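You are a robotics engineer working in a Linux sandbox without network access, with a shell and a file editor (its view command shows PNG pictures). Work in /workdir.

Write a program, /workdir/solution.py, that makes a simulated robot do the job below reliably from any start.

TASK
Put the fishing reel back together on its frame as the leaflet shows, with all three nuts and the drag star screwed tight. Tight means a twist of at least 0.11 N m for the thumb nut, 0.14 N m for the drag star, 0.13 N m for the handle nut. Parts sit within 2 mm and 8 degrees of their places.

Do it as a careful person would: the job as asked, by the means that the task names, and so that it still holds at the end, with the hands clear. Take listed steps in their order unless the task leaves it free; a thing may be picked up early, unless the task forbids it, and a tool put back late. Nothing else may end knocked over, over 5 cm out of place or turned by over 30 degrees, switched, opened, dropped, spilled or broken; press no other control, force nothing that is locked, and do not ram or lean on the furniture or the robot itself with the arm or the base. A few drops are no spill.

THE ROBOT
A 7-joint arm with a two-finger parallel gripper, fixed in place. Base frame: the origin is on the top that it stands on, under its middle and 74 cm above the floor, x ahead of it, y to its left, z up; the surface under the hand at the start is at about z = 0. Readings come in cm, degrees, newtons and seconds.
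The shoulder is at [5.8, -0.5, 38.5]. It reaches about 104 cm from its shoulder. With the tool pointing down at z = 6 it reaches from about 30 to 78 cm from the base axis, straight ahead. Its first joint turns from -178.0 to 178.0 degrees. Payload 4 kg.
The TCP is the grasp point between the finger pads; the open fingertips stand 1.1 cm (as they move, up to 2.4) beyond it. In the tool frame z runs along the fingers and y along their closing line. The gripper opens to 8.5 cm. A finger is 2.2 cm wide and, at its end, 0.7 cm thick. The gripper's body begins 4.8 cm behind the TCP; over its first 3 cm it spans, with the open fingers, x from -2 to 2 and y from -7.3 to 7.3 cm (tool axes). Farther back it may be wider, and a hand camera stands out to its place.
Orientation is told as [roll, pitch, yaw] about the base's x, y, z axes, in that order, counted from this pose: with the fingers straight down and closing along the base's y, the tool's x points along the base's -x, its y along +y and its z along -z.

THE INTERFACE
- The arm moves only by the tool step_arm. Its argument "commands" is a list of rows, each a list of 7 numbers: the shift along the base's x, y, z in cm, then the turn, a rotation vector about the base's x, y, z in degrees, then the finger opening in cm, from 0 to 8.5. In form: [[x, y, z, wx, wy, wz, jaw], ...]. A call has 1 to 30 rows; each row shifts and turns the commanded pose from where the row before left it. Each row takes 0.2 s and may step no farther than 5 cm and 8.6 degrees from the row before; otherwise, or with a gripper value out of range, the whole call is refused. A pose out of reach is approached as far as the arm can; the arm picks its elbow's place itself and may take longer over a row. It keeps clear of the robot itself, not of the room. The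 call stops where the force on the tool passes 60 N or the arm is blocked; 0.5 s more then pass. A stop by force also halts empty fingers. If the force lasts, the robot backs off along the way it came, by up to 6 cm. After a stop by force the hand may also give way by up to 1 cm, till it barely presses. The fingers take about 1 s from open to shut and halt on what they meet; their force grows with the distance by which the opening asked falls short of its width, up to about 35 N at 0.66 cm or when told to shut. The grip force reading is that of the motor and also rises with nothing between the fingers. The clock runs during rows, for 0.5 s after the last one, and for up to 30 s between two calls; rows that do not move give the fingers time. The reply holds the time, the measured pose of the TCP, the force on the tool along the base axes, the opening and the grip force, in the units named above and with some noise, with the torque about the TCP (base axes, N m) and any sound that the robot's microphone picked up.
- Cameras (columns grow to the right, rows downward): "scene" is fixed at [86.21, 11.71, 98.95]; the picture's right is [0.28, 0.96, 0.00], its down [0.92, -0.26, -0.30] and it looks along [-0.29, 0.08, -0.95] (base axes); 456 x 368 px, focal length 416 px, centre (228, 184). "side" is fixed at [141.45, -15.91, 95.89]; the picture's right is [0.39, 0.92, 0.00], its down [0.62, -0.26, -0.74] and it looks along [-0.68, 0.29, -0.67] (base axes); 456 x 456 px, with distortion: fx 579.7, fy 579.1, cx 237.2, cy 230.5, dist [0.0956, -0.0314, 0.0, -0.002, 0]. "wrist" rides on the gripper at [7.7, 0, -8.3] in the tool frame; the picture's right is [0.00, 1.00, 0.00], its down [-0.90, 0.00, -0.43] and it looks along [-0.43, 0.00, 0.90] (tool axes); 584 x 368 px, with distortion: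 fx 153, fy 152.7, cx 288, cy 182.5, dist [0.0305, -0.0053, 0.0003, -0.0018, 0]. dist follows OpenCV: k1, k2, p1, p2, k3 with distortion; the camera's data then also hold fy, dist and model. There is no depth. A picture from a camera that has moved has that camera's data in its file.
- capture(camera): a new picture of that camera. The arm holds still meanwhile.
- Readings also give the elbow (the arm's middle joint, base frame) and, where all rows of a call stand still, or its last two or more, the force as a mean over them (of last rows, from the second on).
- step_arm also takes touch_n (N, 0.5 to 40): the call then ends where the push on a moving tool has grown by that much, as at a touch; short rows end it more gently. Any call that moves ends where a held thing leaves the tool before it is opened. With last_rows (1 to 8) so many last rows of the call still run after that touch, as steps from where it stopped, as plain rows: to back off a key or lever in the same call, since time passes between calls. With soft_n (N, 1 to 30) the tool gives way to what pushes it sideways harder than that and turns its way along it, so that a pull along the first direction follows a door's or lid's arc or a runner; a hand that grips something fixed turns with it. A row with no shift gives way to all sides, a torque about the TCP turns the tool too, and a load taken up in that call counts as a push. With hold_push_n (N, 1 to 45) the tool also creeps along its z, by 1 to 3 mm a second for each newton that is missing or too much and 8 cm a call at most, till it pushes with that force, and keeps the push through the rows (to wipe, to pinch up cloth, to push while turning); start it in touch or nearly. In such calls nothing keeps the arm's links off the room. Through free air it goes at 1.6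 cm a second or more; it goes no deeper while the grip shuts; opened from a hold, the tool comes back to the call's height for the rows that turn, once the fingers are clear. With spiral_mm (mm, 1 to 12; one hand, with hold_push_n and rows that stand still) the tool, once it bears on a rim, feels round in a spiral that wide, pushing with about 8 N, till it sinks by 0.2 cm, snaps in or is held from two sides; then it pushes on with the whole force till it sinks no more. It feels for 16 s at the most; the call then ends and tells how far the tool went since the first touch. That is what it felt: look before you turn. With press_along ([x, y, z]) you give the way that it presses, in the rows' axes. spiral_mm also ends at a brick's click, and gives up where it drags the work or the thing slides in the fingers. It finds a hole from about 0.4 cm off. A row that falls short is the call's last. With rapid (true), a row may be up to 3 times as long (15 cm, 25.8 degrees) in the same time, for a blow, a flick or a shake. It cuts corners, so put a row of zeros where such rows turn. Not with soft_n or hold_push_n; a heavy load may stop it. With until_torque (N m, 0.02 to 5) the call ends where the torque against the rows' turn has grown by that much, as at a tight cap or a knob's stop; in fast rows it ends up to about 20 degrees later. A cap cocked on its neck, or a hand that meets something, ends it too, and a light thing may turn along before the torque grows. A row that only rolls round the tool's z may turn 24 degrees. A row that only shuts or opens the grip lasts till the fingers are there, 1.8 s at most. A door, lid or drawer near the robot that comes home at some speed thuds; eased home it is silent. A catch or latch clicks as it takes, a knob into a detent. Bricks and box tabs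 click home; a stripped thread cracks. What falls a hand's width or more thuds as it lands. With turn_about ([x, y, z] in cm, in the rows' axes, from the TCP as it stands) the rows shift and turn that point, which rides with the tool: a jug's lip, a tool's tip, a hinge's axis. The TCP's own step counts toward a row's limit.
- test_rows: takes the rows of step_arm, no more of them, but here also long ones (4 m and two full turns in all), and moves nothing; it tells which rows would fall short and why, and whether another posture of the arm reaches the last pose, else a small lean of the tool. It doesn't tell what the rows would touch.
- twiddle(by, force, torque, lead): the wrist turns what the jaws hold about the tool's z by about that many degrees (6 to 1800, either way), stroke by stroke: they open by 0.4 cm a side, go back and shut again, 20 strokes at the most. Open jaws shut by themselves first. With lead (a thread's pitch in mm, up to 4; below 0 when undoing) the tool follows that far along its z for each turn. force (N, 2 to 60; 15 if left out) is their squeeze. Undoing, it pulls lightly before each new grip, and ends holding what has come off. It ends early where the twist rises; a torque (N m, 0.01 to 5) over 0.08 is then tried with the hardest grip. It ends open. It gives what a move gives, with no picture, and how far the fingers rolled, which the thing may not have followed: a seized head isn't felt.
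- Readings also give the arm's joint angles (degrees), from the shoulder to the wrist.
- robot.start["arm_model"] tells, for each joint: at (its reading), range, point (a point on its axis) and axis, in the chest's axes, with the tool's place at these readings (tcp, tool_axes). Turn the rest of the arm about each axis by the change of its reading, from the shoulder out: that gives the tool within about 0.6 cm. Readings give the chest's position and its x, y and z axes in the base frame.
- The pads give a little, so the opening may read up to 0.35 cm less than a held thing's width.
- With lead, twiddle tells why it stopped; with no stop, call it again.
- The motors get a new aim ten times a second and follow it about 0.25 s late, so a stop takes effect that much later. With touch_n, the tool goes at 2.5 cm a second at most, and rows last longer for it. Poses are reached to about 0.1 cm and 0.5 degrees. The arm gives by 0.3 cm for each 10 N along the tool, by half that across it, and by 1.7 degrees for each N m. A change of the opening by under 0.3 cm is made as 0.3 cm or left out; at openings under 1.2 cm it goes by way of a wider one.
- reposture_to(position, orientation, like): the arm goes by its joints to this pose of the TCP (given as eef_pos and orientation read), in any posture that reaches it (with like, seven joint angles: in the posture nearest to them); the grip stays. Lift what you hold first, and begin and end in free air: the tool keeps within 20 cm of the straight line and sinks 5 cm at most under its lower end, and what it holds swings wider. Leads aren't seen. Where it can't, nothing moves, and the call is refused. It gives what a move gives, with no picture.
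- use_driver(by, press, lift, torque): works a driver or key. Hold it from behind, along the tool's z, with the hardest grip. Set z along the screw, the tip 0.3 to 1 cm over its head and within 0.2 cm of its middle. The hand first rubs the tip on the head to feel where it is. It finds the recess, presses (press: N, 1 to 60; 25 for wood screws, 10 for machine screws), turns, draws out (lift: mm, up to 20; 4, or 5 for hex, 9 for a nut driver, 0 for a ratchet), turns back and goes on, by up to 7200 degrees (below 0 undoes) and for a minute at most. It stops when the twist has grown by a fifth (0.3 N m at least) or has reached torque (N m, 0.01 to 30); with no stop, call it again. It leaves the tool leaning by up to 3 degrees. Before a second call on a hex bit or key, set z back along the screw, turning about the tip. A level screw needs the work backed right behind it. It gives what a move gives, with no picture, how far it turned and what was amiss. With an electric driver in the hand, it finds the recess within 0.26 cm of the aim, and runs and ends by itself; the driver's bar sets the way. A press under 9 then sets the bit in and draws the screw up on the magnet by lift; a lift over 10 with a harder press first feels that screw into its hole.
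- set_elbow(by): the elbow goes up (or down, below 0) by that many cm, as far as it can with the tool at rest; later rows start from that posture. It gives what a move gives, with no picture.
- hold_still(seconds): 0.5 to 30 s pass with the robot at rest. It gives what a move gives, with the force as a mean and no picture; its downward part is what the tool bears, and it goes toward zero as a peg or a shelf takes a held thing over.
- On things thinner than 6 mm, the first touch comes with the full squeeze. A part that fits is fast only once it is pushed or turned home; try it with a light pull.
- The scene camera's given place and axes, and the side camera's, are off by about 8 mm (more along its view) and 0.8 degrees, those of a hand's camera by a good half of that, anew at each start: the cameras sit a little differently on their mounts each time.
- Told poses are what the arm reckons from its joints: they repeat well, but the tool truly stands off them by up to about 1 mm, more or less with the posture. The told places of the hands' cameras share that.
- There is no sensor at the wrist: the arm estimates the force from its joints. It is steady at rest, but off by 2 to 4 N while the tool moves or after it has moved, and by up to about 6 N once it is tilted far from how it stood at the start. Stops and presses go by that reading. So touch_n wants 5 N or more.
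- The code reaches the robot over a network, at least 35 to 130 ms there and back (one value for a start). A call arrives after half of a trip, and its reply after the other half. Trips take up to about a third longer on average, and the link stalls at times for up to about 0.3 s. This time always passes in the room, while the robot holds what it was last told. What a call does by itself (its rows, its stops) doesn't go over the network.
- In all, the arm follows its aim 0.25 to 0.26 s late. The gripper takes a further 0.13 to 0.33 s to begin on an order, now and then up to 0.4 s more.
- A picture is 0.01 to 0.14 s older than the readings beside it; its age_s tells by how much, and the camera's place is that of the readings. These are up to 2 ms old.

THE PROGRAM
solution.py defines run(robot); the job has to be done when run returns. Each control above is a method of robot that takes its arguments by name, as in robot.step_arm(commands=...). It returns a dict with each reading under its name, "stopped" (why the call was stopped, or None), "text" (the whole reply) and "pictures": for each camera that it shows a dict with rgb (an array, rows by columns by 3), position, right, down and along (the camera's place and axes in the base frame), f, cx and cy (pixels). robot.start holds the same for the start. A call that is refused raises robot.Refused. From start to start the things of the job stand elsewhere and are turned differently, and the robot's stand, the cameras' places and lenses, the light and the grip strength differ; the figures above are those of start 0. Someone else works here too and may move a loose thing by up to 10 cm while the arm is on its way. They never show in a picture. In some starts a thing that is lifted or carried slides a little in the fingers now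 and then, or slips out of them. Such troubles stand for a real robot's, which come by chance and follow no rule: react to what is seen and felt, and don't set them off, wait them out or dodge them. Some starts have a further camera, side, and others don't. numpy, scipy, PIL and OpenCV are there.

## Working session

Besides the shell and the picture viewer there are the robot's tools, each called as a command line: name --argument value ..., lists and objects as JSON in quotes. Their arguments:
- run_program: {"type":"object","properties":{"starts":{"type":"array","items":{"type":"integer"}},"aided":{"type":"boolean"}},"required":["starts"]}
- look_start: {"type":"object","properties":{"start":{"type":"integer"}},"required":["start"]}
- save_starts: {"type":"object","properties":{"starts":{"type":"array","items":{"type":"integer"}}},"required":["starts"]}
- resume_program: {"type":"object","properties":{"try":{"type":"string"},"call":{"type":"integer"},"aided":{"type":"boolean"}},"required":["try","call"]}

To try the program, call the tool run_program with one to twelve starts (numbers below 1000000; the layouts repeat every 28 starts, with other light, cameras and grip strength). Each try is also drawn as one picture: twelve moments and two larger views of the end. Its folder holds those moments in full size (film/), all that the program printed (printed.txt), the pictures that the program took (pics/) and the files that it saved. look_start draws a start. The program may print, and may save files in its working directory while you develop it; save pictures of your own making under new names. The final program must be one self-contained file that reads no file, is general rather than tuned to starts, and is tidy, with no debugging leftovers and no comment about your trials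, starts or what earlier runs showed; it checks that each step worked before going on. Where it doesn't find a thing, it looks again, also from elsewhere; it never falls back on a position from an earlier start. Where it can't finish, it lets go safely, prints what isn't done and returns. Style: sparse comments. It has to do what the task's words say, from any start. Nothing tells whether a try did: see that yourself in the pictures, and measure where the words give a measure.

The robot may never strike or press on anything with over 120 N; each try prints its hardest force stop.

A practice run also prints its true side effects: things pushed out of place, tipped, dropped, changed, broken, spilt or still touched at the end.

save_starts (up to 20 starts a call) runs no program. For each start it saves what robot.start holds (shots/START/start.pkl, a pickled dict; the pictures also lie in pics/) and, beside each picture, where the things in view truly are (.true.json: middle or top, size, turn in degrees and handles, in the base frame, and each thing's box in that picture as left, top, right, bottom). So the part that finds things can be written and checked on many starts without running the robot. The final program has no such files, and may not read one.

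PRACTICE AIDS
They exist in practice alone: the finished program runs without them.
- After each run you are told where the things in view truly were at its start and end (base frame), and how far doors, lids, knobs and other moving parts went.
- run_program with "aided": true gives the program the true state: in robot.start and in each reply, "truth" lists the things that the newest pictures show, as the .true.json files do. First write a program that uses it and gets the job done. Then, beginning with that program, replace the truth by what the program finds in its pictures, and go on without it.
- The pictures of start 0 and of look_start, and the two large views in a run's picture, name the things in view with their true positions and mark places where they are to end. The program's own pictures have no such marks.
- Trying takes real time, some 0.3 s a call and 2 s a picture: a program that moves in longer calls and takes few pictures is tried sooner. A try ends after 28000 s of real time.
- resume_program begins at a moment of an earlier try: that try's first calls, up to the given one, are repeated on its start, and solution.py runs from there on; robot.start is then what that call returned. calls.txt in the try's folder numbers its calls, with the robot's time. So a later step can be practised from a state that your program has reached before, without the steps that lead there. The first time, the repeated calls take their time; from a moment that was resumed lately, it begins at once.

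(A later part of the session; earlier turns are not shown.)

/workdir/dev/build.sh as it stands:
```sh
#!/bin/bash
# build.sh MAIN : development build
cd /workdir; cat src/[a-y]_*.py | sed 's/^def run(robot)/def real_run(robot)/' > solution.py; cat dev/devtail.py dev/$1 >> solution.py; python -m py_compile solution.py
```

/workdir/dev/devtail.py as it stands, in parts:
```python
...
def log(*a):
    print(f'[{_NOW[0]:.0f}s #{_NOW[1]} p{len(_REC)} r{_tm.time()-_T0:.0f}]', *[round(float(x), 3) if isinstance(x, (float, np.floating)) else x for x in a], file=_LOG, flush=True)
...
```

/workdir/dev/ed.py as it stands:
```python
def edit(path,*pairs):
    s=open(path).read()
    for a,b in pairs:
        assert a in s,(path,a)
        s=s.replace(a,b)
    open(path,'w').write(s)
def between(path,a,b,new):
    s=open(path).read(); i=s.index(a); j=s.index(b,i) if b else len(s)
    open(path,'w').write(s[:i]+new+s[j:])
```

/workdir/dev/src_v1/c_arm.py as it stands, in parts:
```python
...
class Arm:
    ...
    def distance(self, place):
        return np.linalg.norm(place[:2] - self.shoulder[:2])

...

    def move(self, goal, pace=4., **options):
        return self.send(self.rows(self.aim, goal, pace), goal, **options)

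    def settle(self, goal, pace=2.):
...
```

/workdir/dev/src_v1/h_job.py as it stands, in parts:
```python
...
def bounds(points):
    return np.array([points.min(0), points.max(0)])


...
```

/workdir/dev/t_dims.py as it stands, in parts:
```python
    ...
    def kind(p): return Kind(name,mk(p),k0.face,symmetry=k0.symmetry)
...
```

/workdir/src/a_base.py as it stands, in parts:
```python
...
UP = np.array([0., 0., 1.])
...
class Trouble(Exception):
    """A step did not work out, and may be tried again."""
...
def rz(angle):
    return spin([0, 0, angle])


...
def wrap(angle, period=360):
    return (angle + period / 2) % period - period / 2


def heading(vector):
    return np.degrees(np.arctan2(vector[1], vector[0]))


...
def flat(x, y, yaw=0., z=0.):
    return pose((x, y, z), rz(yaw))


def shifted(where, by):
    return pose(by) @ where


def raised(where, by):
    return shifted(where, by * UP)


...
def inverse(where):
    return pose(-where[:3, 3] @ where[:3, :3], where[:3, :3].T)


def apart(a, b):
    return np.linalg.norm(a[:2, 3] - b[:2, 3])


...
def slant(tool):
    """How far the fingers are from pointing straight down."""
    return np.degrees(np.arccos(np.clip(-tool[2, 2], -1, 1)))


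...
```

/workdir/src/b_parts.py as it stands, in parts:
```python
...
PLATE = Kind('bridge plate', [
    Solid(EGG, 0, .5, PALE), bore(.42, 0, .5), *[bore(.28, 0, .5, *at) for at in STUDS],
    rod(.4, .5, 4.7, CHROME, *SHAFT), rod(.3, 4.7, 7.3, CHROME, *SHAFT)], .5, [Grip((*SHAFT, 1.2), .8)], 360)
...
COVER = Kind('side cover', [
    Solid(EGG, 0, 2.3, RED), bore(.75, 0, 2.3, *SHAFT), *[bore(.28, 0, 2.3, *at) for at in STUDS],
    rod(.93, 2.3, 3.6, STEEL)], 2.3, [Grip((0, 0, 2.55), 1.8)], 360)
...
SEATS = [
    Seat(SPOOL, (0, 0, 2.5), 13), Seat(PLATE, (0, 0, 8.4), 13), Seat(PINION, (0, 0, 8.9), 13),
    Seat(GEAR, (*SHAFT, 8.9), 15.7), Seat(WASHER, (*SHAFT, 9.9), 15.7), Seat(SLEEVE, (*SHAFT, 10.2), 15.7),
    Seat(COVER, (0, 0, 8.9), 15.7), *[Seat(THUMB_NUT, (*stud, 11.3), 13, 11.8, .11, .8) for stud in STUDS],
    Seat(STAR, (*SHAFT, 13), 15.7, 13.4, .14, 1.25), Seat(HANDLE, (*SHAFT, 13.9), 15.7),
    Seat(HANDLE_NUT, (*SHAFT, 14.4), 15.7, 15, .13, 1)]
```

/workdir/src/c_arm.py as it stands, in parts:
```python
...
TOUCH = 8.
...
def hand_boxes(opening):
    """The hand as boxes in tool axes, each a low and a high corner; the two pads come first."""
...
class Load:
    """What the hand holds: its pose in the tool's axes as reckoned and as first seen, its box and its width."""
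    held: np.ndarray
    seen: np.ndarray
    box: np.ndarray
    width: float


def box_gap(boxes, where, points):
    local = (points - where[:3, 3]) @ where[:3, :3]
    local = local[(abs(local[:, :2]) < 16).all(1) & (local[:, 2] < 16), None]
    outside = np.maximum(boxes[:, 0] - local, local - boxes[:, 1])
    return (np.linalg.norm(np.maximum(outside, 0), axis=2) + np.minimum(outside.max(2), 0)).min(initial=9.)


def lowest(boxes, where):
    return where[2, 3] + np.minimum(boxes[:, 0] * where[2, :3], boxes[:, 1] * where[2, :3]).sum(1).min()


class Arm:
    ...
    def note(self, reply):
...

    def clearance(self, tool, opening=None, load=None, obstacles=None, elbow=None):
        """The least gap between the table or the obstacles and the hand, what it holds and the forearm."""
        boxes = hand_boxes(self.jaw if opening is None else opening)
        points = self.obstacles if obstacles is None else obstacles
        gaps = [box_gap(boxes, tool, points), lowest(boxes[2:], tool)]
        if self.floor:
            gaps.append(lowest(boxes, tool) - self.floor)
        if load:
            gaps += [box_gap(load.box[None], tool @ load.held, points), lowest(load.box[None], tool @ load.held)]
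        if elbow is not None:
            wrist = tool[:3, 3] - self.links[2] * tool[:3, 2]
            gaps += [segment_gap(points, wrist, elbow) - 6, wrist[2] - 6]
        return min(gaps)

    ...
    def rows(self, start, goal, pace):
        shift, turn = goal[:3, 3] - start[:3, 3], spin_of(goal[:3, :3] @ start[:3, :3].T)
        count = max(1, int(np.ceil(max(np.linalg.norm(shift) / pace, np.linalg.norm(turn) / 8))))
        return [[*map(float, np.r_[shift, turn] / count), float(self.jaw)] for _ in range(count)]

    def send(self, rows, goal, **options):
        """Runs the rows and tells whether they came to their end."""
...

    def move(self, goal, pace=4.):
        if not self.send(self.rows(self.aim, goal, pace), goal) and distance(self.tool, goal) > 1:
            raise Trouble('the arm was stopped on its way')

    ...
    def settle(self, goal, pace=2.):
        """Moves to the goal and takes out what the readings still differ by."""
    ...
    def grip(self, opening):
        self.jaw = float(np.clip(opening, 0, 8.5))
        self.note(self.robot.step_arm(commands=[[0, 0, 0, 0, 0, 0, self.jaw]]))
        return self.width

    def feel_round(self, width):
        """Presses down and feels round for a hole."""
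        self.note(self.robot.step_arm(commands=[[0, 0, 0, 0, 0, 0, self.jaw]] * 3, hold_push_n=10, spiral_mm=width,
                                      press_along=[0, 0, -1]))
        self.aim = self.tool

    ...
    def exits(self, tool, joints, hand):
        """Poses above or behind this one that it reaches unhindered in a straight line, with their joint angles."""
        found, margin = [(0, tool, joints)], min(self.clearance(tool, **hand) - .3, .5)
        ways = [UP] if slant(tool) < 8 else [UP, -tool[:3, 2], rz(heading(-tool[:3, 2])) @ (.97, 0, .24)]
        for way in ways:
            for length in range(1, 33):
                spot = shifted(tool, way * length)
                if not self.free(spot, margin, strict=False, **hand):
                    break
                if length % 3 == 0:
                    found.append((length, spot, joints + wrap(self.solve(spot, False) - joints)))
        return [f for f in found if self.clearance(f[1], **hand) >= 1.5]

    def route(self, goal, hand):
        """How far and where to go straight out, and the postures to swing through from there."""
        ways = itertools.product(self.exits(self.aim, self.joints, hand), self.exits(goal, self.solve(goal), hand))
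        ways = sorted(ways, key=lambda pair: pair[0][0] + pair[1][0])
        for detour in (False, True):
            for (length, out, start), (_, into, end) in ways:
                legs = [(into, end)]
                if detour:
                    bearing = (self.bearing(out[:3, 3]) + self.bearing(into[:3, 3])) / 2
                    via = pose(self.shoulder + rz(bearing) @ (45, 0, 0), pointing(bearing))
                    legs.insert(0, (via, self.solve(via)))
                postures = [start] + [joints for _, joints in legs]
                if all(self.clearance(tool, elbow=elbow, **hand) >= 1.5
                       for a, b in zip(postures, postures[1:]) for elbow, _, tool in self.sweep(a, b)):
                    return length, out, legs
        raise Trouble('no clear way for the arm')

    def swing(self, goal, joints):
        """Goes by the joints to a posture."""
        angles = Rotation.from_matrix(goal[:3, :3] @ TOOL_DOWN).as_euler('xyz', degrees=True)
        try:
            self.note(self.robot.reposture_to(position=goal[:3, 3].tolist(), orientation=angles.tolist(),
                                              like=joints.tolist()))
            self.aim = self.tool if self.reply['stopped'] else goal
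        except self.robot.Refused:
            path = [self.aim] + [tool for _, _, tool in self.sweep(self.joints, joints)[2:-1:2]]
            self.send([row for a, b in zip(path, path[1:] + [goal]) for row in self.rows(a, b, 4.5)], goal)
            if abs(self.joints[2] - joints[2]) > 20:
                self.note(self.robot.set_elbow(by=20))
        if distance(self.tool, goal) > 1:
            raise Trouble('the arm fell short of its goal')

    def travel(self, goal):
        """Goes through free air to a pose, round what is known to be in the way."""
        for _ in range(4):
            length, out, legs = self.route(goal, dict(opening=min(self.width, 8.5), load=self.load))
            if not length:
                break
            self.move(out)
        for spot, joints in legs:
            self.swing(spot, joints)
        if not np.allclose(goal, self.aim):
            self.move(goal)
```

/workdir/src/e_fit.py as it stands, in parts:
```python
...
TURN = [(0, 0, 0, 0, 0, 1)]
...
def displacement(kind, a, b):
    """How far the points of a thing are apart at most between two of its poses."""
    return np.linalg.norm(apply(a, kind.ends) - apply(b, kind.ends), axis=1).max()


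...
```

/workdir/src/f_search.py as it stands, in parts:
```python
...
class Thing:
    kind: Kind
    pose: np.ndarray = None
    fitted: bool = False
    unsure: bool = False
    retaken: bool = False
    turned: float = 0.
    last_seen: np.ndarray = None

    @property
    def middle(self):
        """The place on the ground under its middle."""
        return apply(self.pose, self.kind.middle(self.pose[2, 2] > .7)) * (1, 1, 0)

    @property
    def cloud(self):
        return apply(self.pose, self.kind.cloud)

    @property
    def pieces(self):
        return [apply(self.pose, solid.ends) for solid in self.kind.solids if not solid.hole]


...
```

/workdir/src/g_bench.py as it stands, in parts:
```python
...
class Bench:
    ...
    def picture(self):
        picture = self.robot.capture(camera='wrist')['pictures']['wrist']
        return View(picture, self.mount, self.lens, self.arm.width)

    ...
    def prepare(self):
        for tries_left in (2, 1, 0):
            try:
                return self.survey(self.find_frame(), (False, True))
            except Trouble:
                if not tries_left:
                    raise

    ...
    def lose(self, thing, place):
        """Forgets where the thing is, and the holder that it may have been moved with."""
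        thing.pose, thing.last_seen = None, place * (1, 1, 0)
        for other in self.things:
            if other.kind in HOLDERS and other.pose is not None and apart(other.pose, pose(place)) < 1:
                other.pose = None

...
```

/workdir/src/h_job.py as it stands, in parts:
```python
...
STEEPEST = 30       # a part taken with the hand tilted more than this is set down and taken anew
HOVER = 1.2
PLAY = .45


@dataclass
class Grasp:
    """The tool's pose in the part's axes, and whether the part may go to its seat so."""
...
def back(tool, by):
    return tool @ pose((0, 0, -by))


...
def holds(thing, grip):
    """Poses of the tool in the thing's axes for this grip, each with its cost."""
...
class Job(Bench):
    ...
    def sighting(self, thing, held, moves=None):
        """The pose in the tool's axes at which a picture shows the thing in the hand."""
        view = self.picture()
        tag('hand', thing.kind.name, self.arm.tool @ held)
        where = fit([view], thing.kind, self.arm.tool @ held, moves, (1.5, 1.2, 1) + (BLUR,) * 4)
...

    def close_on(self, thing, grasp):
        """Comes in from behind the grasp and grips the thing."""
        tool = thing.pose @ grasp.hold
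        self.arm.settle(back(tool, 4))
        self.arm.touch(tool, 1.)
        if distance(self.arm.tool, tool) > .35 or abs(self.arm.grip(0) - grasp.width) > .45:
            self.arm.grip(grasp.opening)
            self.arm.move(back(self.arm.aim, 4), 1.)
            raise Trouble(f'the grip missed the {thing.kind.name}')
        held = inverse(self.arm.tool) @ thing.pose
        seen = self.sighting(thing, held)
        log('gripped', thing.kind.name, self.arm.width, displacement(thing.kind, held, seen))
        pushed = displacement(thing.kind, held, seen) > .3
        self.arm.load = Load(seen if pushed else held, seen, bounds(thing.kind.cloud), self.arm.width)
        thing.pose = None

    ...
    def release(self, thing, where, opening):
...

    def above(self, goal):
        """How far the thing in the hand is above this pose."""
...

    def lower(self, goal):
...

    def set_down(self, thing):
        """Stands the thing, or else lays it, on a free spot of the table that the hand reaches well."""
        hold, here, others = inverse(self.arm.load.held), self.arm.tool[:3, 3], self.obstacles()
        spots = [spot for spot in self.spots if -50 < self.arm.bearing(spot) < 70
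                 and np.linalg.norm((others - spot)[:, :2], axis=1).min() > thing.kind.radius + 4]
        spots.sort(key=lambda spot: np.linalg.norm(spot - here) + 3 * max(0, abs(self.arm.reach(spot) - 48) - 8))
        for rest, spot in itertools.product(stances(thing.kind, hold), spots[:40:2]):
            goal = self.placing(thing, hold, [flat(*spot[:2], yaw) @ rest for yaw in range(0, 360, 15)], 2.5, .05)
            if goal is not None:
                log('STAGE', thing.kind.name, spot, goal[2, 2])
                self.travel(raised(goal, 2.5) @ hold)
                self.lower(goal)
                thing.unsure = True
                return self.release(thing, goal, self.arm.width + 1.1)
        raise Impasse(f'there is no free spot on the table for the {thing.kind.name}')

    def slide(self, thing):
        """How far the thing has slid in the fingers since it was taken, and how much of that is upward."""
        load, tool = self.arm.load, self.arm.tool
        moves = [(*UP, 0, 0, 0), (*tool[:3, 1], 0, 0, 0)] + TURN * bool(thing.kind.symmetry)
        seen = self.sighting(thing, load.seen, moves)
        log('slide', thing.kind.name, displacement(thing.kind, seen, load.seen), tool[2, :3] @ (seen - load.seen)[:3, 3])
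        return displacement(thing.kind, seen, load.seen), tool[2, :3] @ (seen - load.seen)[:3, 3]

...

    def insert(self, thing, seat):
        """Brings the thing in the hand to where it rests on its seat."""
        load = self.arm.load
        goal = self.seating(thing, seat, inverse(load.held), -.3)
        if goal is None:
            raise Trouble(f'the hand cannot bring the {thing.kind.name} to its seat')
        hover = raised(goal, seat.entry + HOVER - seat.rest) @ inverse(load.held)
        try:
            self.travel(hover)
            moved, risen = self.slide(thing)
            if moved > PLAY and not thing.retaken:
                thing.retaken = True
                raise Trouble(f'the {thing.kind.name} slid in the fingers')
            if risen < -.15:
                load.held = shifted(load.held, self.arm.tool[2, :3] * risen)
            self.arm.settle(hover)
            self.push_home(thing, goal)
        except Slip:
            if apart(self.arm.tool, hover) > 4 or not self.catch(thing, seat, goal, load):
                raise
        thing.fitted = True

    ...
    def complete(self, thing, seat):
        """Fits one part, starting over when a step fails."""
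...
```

```bash
cd /workdir; cp -r src dev/src_v2; python - <<'E'
import sys; sys.path.insert(0,'dev')
from ed import *
edit('src/c_arm.py',
('''    """What the hand holds: its pose in the tool's axes as reckoned and as first seen, its box and its width."""
    held: np.ndarray
    seen: np.ndarray
    box: np.ndarray
    width: float
''','''    """What the hand holds: its pose in the tool's axes as reckoned and as first seen, its box, its width,
    and how far it could slide down without leaving the fingers."""
    held: np.ndarray
    seen: np.ndarray
    box: np.ndarray
    width: float
    slack: float
'''),
('''            gaps += [box_gap(load.box[None], tool @ load.held, points), lowest(load.box[None], tool @ load.held)]
''','''            for where in (tool @ load.held, raised(tool @ load.held, -sag * load.slack)):
                gaps += [box_gap(load.box[None], where, points), lowest(load.box[None], where)]
'''),
('def clearance(self, tool, opening=None, load=None, obstacles=None, elbow=None):','def clearance(self, tool, opening=None, load=None, obstacles=None, elbow=None, sag=False):'),
('return [f for f in found if self.clearance(f[1], **hand) >= 1.5]','return [f for f in found if self.clearance(f[1], sag=True, **hand) >= 1.5]'),
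('if all(self.clearance(tool, elbow=elbow, **hand) >= 1.5','if all(self.clearance(tool, elbow=elbow, sag=True, **hand) >= 1.5'),
('''    def move(self, goal, pace=4.):
        if not self.send(self.rows(self.aim, goal, pace), goal) and distance(self.tool, goal) > 1:
''','''    def move(self, goal, pace=4., **options):
        if not self.send(self.rows(self.aim, goal, pace), goal, **options) and distance(self.tool, goal) > 1:
'''),
('''        if distance(self.tool, goal) > 1:
            raise Trouble('the arm fell short of its goal')
''','''        if distance(self.tool, goal) > 1:
            self.move(raised(self.tool, 3), 1.)
            raise Trouble('the arm fell short of its goal')
'''),
('''        if not np.allclose(goal, self.aim):
            self.move(goal)
''','''        if not np.allclose(goal, self.aim):
            self.move(goal, **dict(touch_n=TOUCH) if self.load else {})
'''),
('''        slipping = re.search(r'about ([\\d.]+) N m', stop)
        return float(re.search(r'fingers rolled: (-?[\\d.]+)', reply['text'])[1]), float(slipping[1]) if slipping else torque * ('torque asked' in stop)
''','''        slipping = re.search(r'about ([\\d.]+) N m', stop)
        return float(reply['fingers rolled']), float(slipping[1]) if slipping else torque * ('torque asked' in stop)
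'''),
)
E
grep -h "KEYS" runs/015_start0/log.txt; grep -h "twid" runs/015_start25/log.txt | cut -c1-420 | head -30
```

```text
[546s #266 p61 r943] KEYS ['stopped', 'text', 't', 'eef_pos', 'orientation', 'force', 'mean force', 'wrist_torque', 'gripper_width', 'grip_force', 'joint angles', 'elbow', 'chest position', 'chest axes', 'fingers rolled', 'strokes', 'truth', 'pictures']
[488s #244 p55 r883]    . twid 0 {'by': 720, 'torque': 0.17600000000000002, 'lead': 0.8} p [46.49, 9.58, 14.56] o [0.1, -0.4, -0.2] F [0.0, -0.5, 1.4] w 2.6 g 0.1 q [46, 45, 49, 113, -49, 45, -148] ['mean force: [-0.06, -0.62, 1.44]', 'fingers rolled: 720.0', 'strokes: 5']
[488s #244 p55 r883] twiddled thumb nut 11.624 720.0 0.0
[550s #249 p55 r968]    . twid 0 {'by': 720, 'torque': 0.17600000000000002, 'lead': 0.8} p [46.41, 9.59, 14.45] o [-0.4, -0.4, -0.4] F [-0.6, 0.5, -1.9] w 2.6 g 0.2 q [46, 45, 50, 114, -49, 45, -148] ['mean force: [-0.75, 0.49, -1.95]', 'fingers rolled: 720.0', 'strokes: 5']
[550s #249 p55 r968] twiddled thumb nut 11.514 1440.0 0.0
[619s #254 p55 r1111]    . twid 0 {'by': 720, 'torque': 0.17600000000000002, 'lead': 0.8} p [46.44, 9.63, 14.33] o [0.3, 0.5, 82.0] F [-0.7, 0.2, -1.6] w 2.6 g 0.1 q [33, 39, 29, 112, -30, 36, -83] ['mean force: [-0.69, 0.23, -1.56]', 'fingers rolled: 630.0', 'strokes: 6', 'stopped: the twist at the wrist rose to the torque asked for']
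[619s #254 p55 r1111] twiddled thumb nut 11.394 2070.0 0.176
[716s #293 p60 r1238]    . twid 0 {'by': 720, 'torque': 0.17600000000000002, 'lead': 0.8} p [53.5, 9.59, 14.64] o [-0.1, -0.2, 14.6] F [1.3, -1.2, 0.4] w 2.6 g 0.2 q [39, 49, 45, 99, -44, 50, -140] ['mean force: [1.31, -1.12, 0.4]', 'fingers rolled: 720.0', 'strokes: 5']
[716s #293 p60 r1238] twiddled thumb nut 11.704 720.0 0.0
[772s #298 p60 r1324]    . twid 0 {'by': 720, 'torque': 0.17600000000000002, 'lead': 0.8} p [53.58, 9.51, 14.54] o [0.0, -0.8, 119.6] F [-1.1, -1.4, -1.2] w 2.65 g 0.0 q [21, 43, 17, 98, -18, 42, -56] ['mean force: [-1.04, -1.32, -1.11]', 'fingers rolled: 480.0', 'strokes: 5', 'stopped: the twist at the wrist rose to the torque asked for']
[772s #298 p60 r1324] twiddled thumb nut 11.604 1200.0 0.176
[784s #300 p60 r1363]    . twid 0 {'by': 720, 'torque': 0.17600000000000002, 'lead': 0.8} p [53.59, 9.52, 14.47] o [-0.1, -0.1, 119.1] F [-0.2, 1.0, -0.3] w 2.73 g 0.2 q [22, 43, 17, 98, -18, 41, -56] ['mean force: [-0.06, 0.82, -0.31]', 'fingers rolled: 1.0', 'strokes: 2', 'stopped: the twist at the wrist rose to the torque asked for']
[784s #300 p60 r1363] twiddled thumb nut 11.534 1201.0 0.176
[798s #305 p60 r1405]    . twid 0 {'by': 720, 'torque': 0.17600000000000002, 'lead': 0.8} p [53.56, 9.52, 14.45] o [-0.1, -0.1, 118.2] F [0.0, -0.3, 0.2] w 2.6 g 0.0 q [22, 43, 18, 98, -18, 41, -57] ['mean force: [0.04, -0.34, 0.31]', 'fingers rolled: 1.0', 'strokes: 2', 'stopped: the twist at the wrist rose to the torque asked for']
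[798s #305 p60 r1405] twiddled thumb nut 11.514 1202.0 0.176
[814s #310 p60 r1448]    . twid 0 {'by': 720, 'torque': 0.17600000000000002, 'lead': 0.8} p [53.58, 9.5, 14.44] o [-0.1, -0.1, 115.0] F [0.0, -0.4, -0.9] w 2.6 g 0.1 q [23, 43, 18, 98, -19, 42, -60] ['mean force: [0.06, -0.41, -0.9]', 'fingers rolled: 2.0', 'strokes: 2', 'stopped: the twist at the wrist rose to the torque asked for']
[814s #310 p60 r1448] twiddled thumb nut 11.504 1204.0 0.176
[826s #312 p60 r1486]    . twid 0 {'by': 720, 'torque': 0.17600000000000002, 'lead': 0.8} p [53.56, 9.52, 14.43] o [-0.1, -0.2, 113.9] F [1.3, 0.5, -0.5] w 2.6 g 0.0 q [23, 43, 19, 98, -20, 42, -60] ['mean force: [1.38, 0.44, -0.43]', 'fingers rolled: 0.0', 'strokes: 2', 'stopped: the twist at the wrist rose to the torque asked for']
[826s #312 p60 r1486] twiddled thumb nut 11.494 1204.0 0.176
[841s #317 p60 r1532]    . twid 0 {'by': 720, 'torque': 0.17600000000000002, 'lead': 0.8} p [53.56, 9.57, 14.47] o [0.2, 0.2, 111.7] F [0.5, 1.4, -1.5] w 2.65 g 0.0 q [24, 43, 20, 98, -20, 42, -63] ['mean force: [0.58, 1.27, -1.51]', 'fingers rolled: 1.0', 'strokes: 2', 'stopped: the twist at the wrist rose to the torque asked for']
[841s #317 p60 r1532] twiddled thumb nut 11.534 1205.0 0.176
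[854s #319 p60 r1572]    . twid 0 {'by': 720, 'torque': 0.17600000000000002, 'lead': 0.8} p [53.55, 9.53, 14.43] o [0.0, -0.3, 110.8] F [-2.3, 0.8, -0.3] w 2.65 g 0.1 q [23, 43, 20, 98, -20, 42, -63] ['mean force: [-2.17, 0.92, -0.37]', 'fingers rolled: 2.0', 'strokes: 2', 'stopped: the twist at the wrist rose to the torque asked for']
[854s #319 p60 r1572] twiddled thumb nut 11.494 1207.0 0.176
```

```bash
cd /workdir; python - <<'E'
import sys; sys.path.insert(0,'dev')
from ed import *
edit('src/h_job.py',
('''HOVER = 1.2
PLAY = .45
''','''HOVER = 1.2
PLAY = .45
SHIFTS = (0, 0, 0), (.12, 0, .7), (-.06, .1, -.7), (-.06, -.1, 0)
'''),
('''        self.arm.load = Load(seen if pushed else held, seen, bounds(thing.kind.cloud), self.arm.width)
''','''        slack = max(0, thing.cloud[:, 2].max() - lowest(hand_boxes(self.arm.width)[:2], self.arm.tool))
        self.arm.load = Load(seen if pushed else held, seen, bounds(thing.kind.cloud), self.arm.width, slack)
'''),
('''                self.travel(raised(goal, 2.5) @ hold)
''','''                self.travel(raised(goal, 2 + self.arm.load.slack) @ hold)
'''),
('''[flat(*spot[:2], yaw) @ rest for yaw in range(0, 360, 15)], 2.5, .05)''','''[flat(*spot[:2], yaw) @ rest for yaw in range(0, 360, 15)],
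                                2 + self.arm.load.slack, .05)'''),
)
between('src/h_job.py','    def slide(self, thing):','    def insert(self','''    def sag(self, thing):
        """How far the thing has slid down in the fingers since it was taken."""
        load, tool = self.arm.load, self.arm.tool
        moves = [(*UP, 0, 0, 0), (*tool[:3, 1], 0, 0, 0)] + TURN * bool(thing.kind.symmetry)
        seen = self.sighting(thing, load.seen, moves)
        log('slide', thing.kind.name, displacement(thing.kind, seen, load.seen), tool[2, :3] @ (seen - load.seen)[:3, 3], self.arm.width - load.width)
        return tool[2, :3] @ (load.seen - seen)[:3, 3]

    def ease(self, goal):
        pass

    def push_home(self, thing, goal):
        """Lowers the thing to its place, feeling for the hole where it catches, and lets go of it there."""
        start, play = self.arm.aim @ self.arm.load.held, PLAY + max(0, -thing.kind.grips[0].place[2])
        for shift in SHIFTS:
            hover = start @ flat(*shift) @ inverse(self.arm.load.held)
            self.arm.settle(hover)
            self.lower(goal)
            log('foot', thing.kind.name, self.above(goal))
            if self.above(goal) > play:
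                self.arm.feel_round(4)
                self.lower(goal)
                log('SPIRAL', thing.kind.name, self.above(goal), apart(self.arm.tool, hover))
            if self.above(goal) <= play and apart(self.arm.tool, hover) < .55:
                if thing.kind is COVER:
                    self.ease(goal)
                return self.release(thing, goal, self.arm.width + .85)
            self.arm.move(raised(self.arm.aim, hover[2, 3] - self.arm.aim[2, 3]), 1.)
        raise Trouble(f'the {thing.kind.name} did not go on')

''')
edit('src/h_job.py',
('''            moved, risen = self.slide(thing)
            if moved > PLAY and not thing.retaken:
                thing.retaken = True
                raise Trouble(f'the {thing.kind.name} slid in the fingers')
            if risen < -.15:
                load.held = shifted(load.held, self.arm.tool[2, :3] * risen)
            self.arm.settle(hover)
''','''            sag = self.sag(thing)
            if (sag > .25 or abs(self.arm.width - load.width) > .15) and thing.retaken < 2:
                thing.retaken += 1
                raise Trouble(f'the {thing.kind.name} slid in the fingers')
            if sag > .15:
                load.held = shifted(load.held, self.arm.tool[2, :3] * -sag)
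'''))
edit('src/f_search.py',('retaken: bool = False','retaken: int = 0'))
E
cat > dev/m_settle.py <<'E'

EXTRA = {}
def T(name):
    ts = [t for t in _TRUTH if t['name'] == name]
    return ts[0] if ts else None
def dev_main(robot):
    job = Job(robot); arm = job.arm; job.prepare()
    EXTRA.update(lens=job.lens, mount=job.mount, frame=job.frame, leaflet=job.leaflet)
    rng = np.random.default_rng(int(abs(job.frame[0, 3]) * 1000))
    def call(rows, **k):
        arm.note(robot.step_arm(commands=[[*map(float, r), arm.jaw] for r in rows], **k)); arm.aim = arm.tool
    def wig(r, push, rock=0., yaw=0.):
        a = np.linspace(0, 4 * np.pi, 29); env = np.minimum(1, np.minimum(a, 4 * np.pi - a) / 2.5)
        path = np.c_[r * env * np.cos(a), r * env * np.sin(a), 0 * a, rock * env * np.cos(1.5 * a), rock * env * np.sin(1.5 * a), yaw * env * np.sin(1.5 * a)]
        call(np.diff(path, axis=0), hold_push_n=push, press_along=[0, 0, -1])
    S = dict(A=lambda: arm.feel_round(2.5), B=lambda: wig(.15, 7), C=lambda: wig(.28, 7), D=lambda: wig(.28, 4), E=lambda: wig(.2, 7, 2., 1.5), F=lambda: wig(.22, 12))
    state = dict(n=int(rng.integers(6)))
    def ease(goal):
        before = job.above(goal); t0 = _NOW[0]; p0 = arm.tool
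        key = 'ABCDEF'[state['n'] % 6]; state['n'] += before > .03 or rng.random() < .3
        S[key](); state['last'] = (key, 'before', round(before, 2), 'after', round(job.above(goal), 2), 'dt', round(_NOW[0] - t0), 'drift', round(apart(p0, arm.tool), 2), 'tilt', round(slant(arm.tool) - slant(p0), 1))
    job.ease = ease
    for thing, seat in zip(job.things, SEATS[:7]):
        job.complete(thing, seat)
        if seat.kind in (PLATE, COVER):
            goal = thing.pose; name = seat.kind.name; g = seat.kind.grips[0]; count = 0
            hold = inverse(goal) @ raised(arm.aim, -1.); side = heading(hold[:3, 0])
            ideal = min((h for h, c in holds(thing, g) if c == 0), key=lambda h: abs(wrap(heading(h[:3, 0]) - side)))
            while count < (8 if seat.kind is PLATE else 30):
                count += 1
                try:
                    if not thing.fitted or arm.load:
                        job.complete(thing, seat); continue
                    arm.grip(g.width + 1.1); arm.move(back(goal @ ideal, 4)); thing.pose = goal
                    job.close_on(thing, Grasp(ideal, g.width, g.width + 1.1, True)); thing.fitted = False
                    arm.move(raised(arm.aim, seat.entry + HOVER - seat.rest), 1.)
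                    a = rng.uniform(0, 360); r = rng.uniform(.06, .2); yaw = rng.uniform(-1.2, 1.2)
                    arm.move(raised(shifted(goal @ flat(0, 0, yaw), rz(a) @ (r, 0, 0)), seat.entry + HOVER - seat.rest) @ inverse(arm.load.held))
                    t0 = _NOW[0]; job.push_home(thing, goal); thing.fitted = True; job.picture(); t = T(name)
                    log('TRIAL', name.split()[-1], *(state['last'] if seat.kind is COVER else ()), 'r', r, 'yaw', yaw, 'T', _NOW[0] - t0, 'res', t['centre'][2], t['tilt'], t['foot_top_z'])
                except Slip:
                    log('SLIP'); job.lose(thing, arm.tool[:3, 3]); thing.fitted = False
                except Trouble as e:
                    log('TROUBLE', repr(e))
                    if not arm.load and thing.pose is not None and thing.fitted: arm.move(raised(arm.aim, 1))
            if not thing.fitted: job.complete(thing, seat)
    print('done')
E
dev/build.sh m_settle.py
```

```text
(no output)
```

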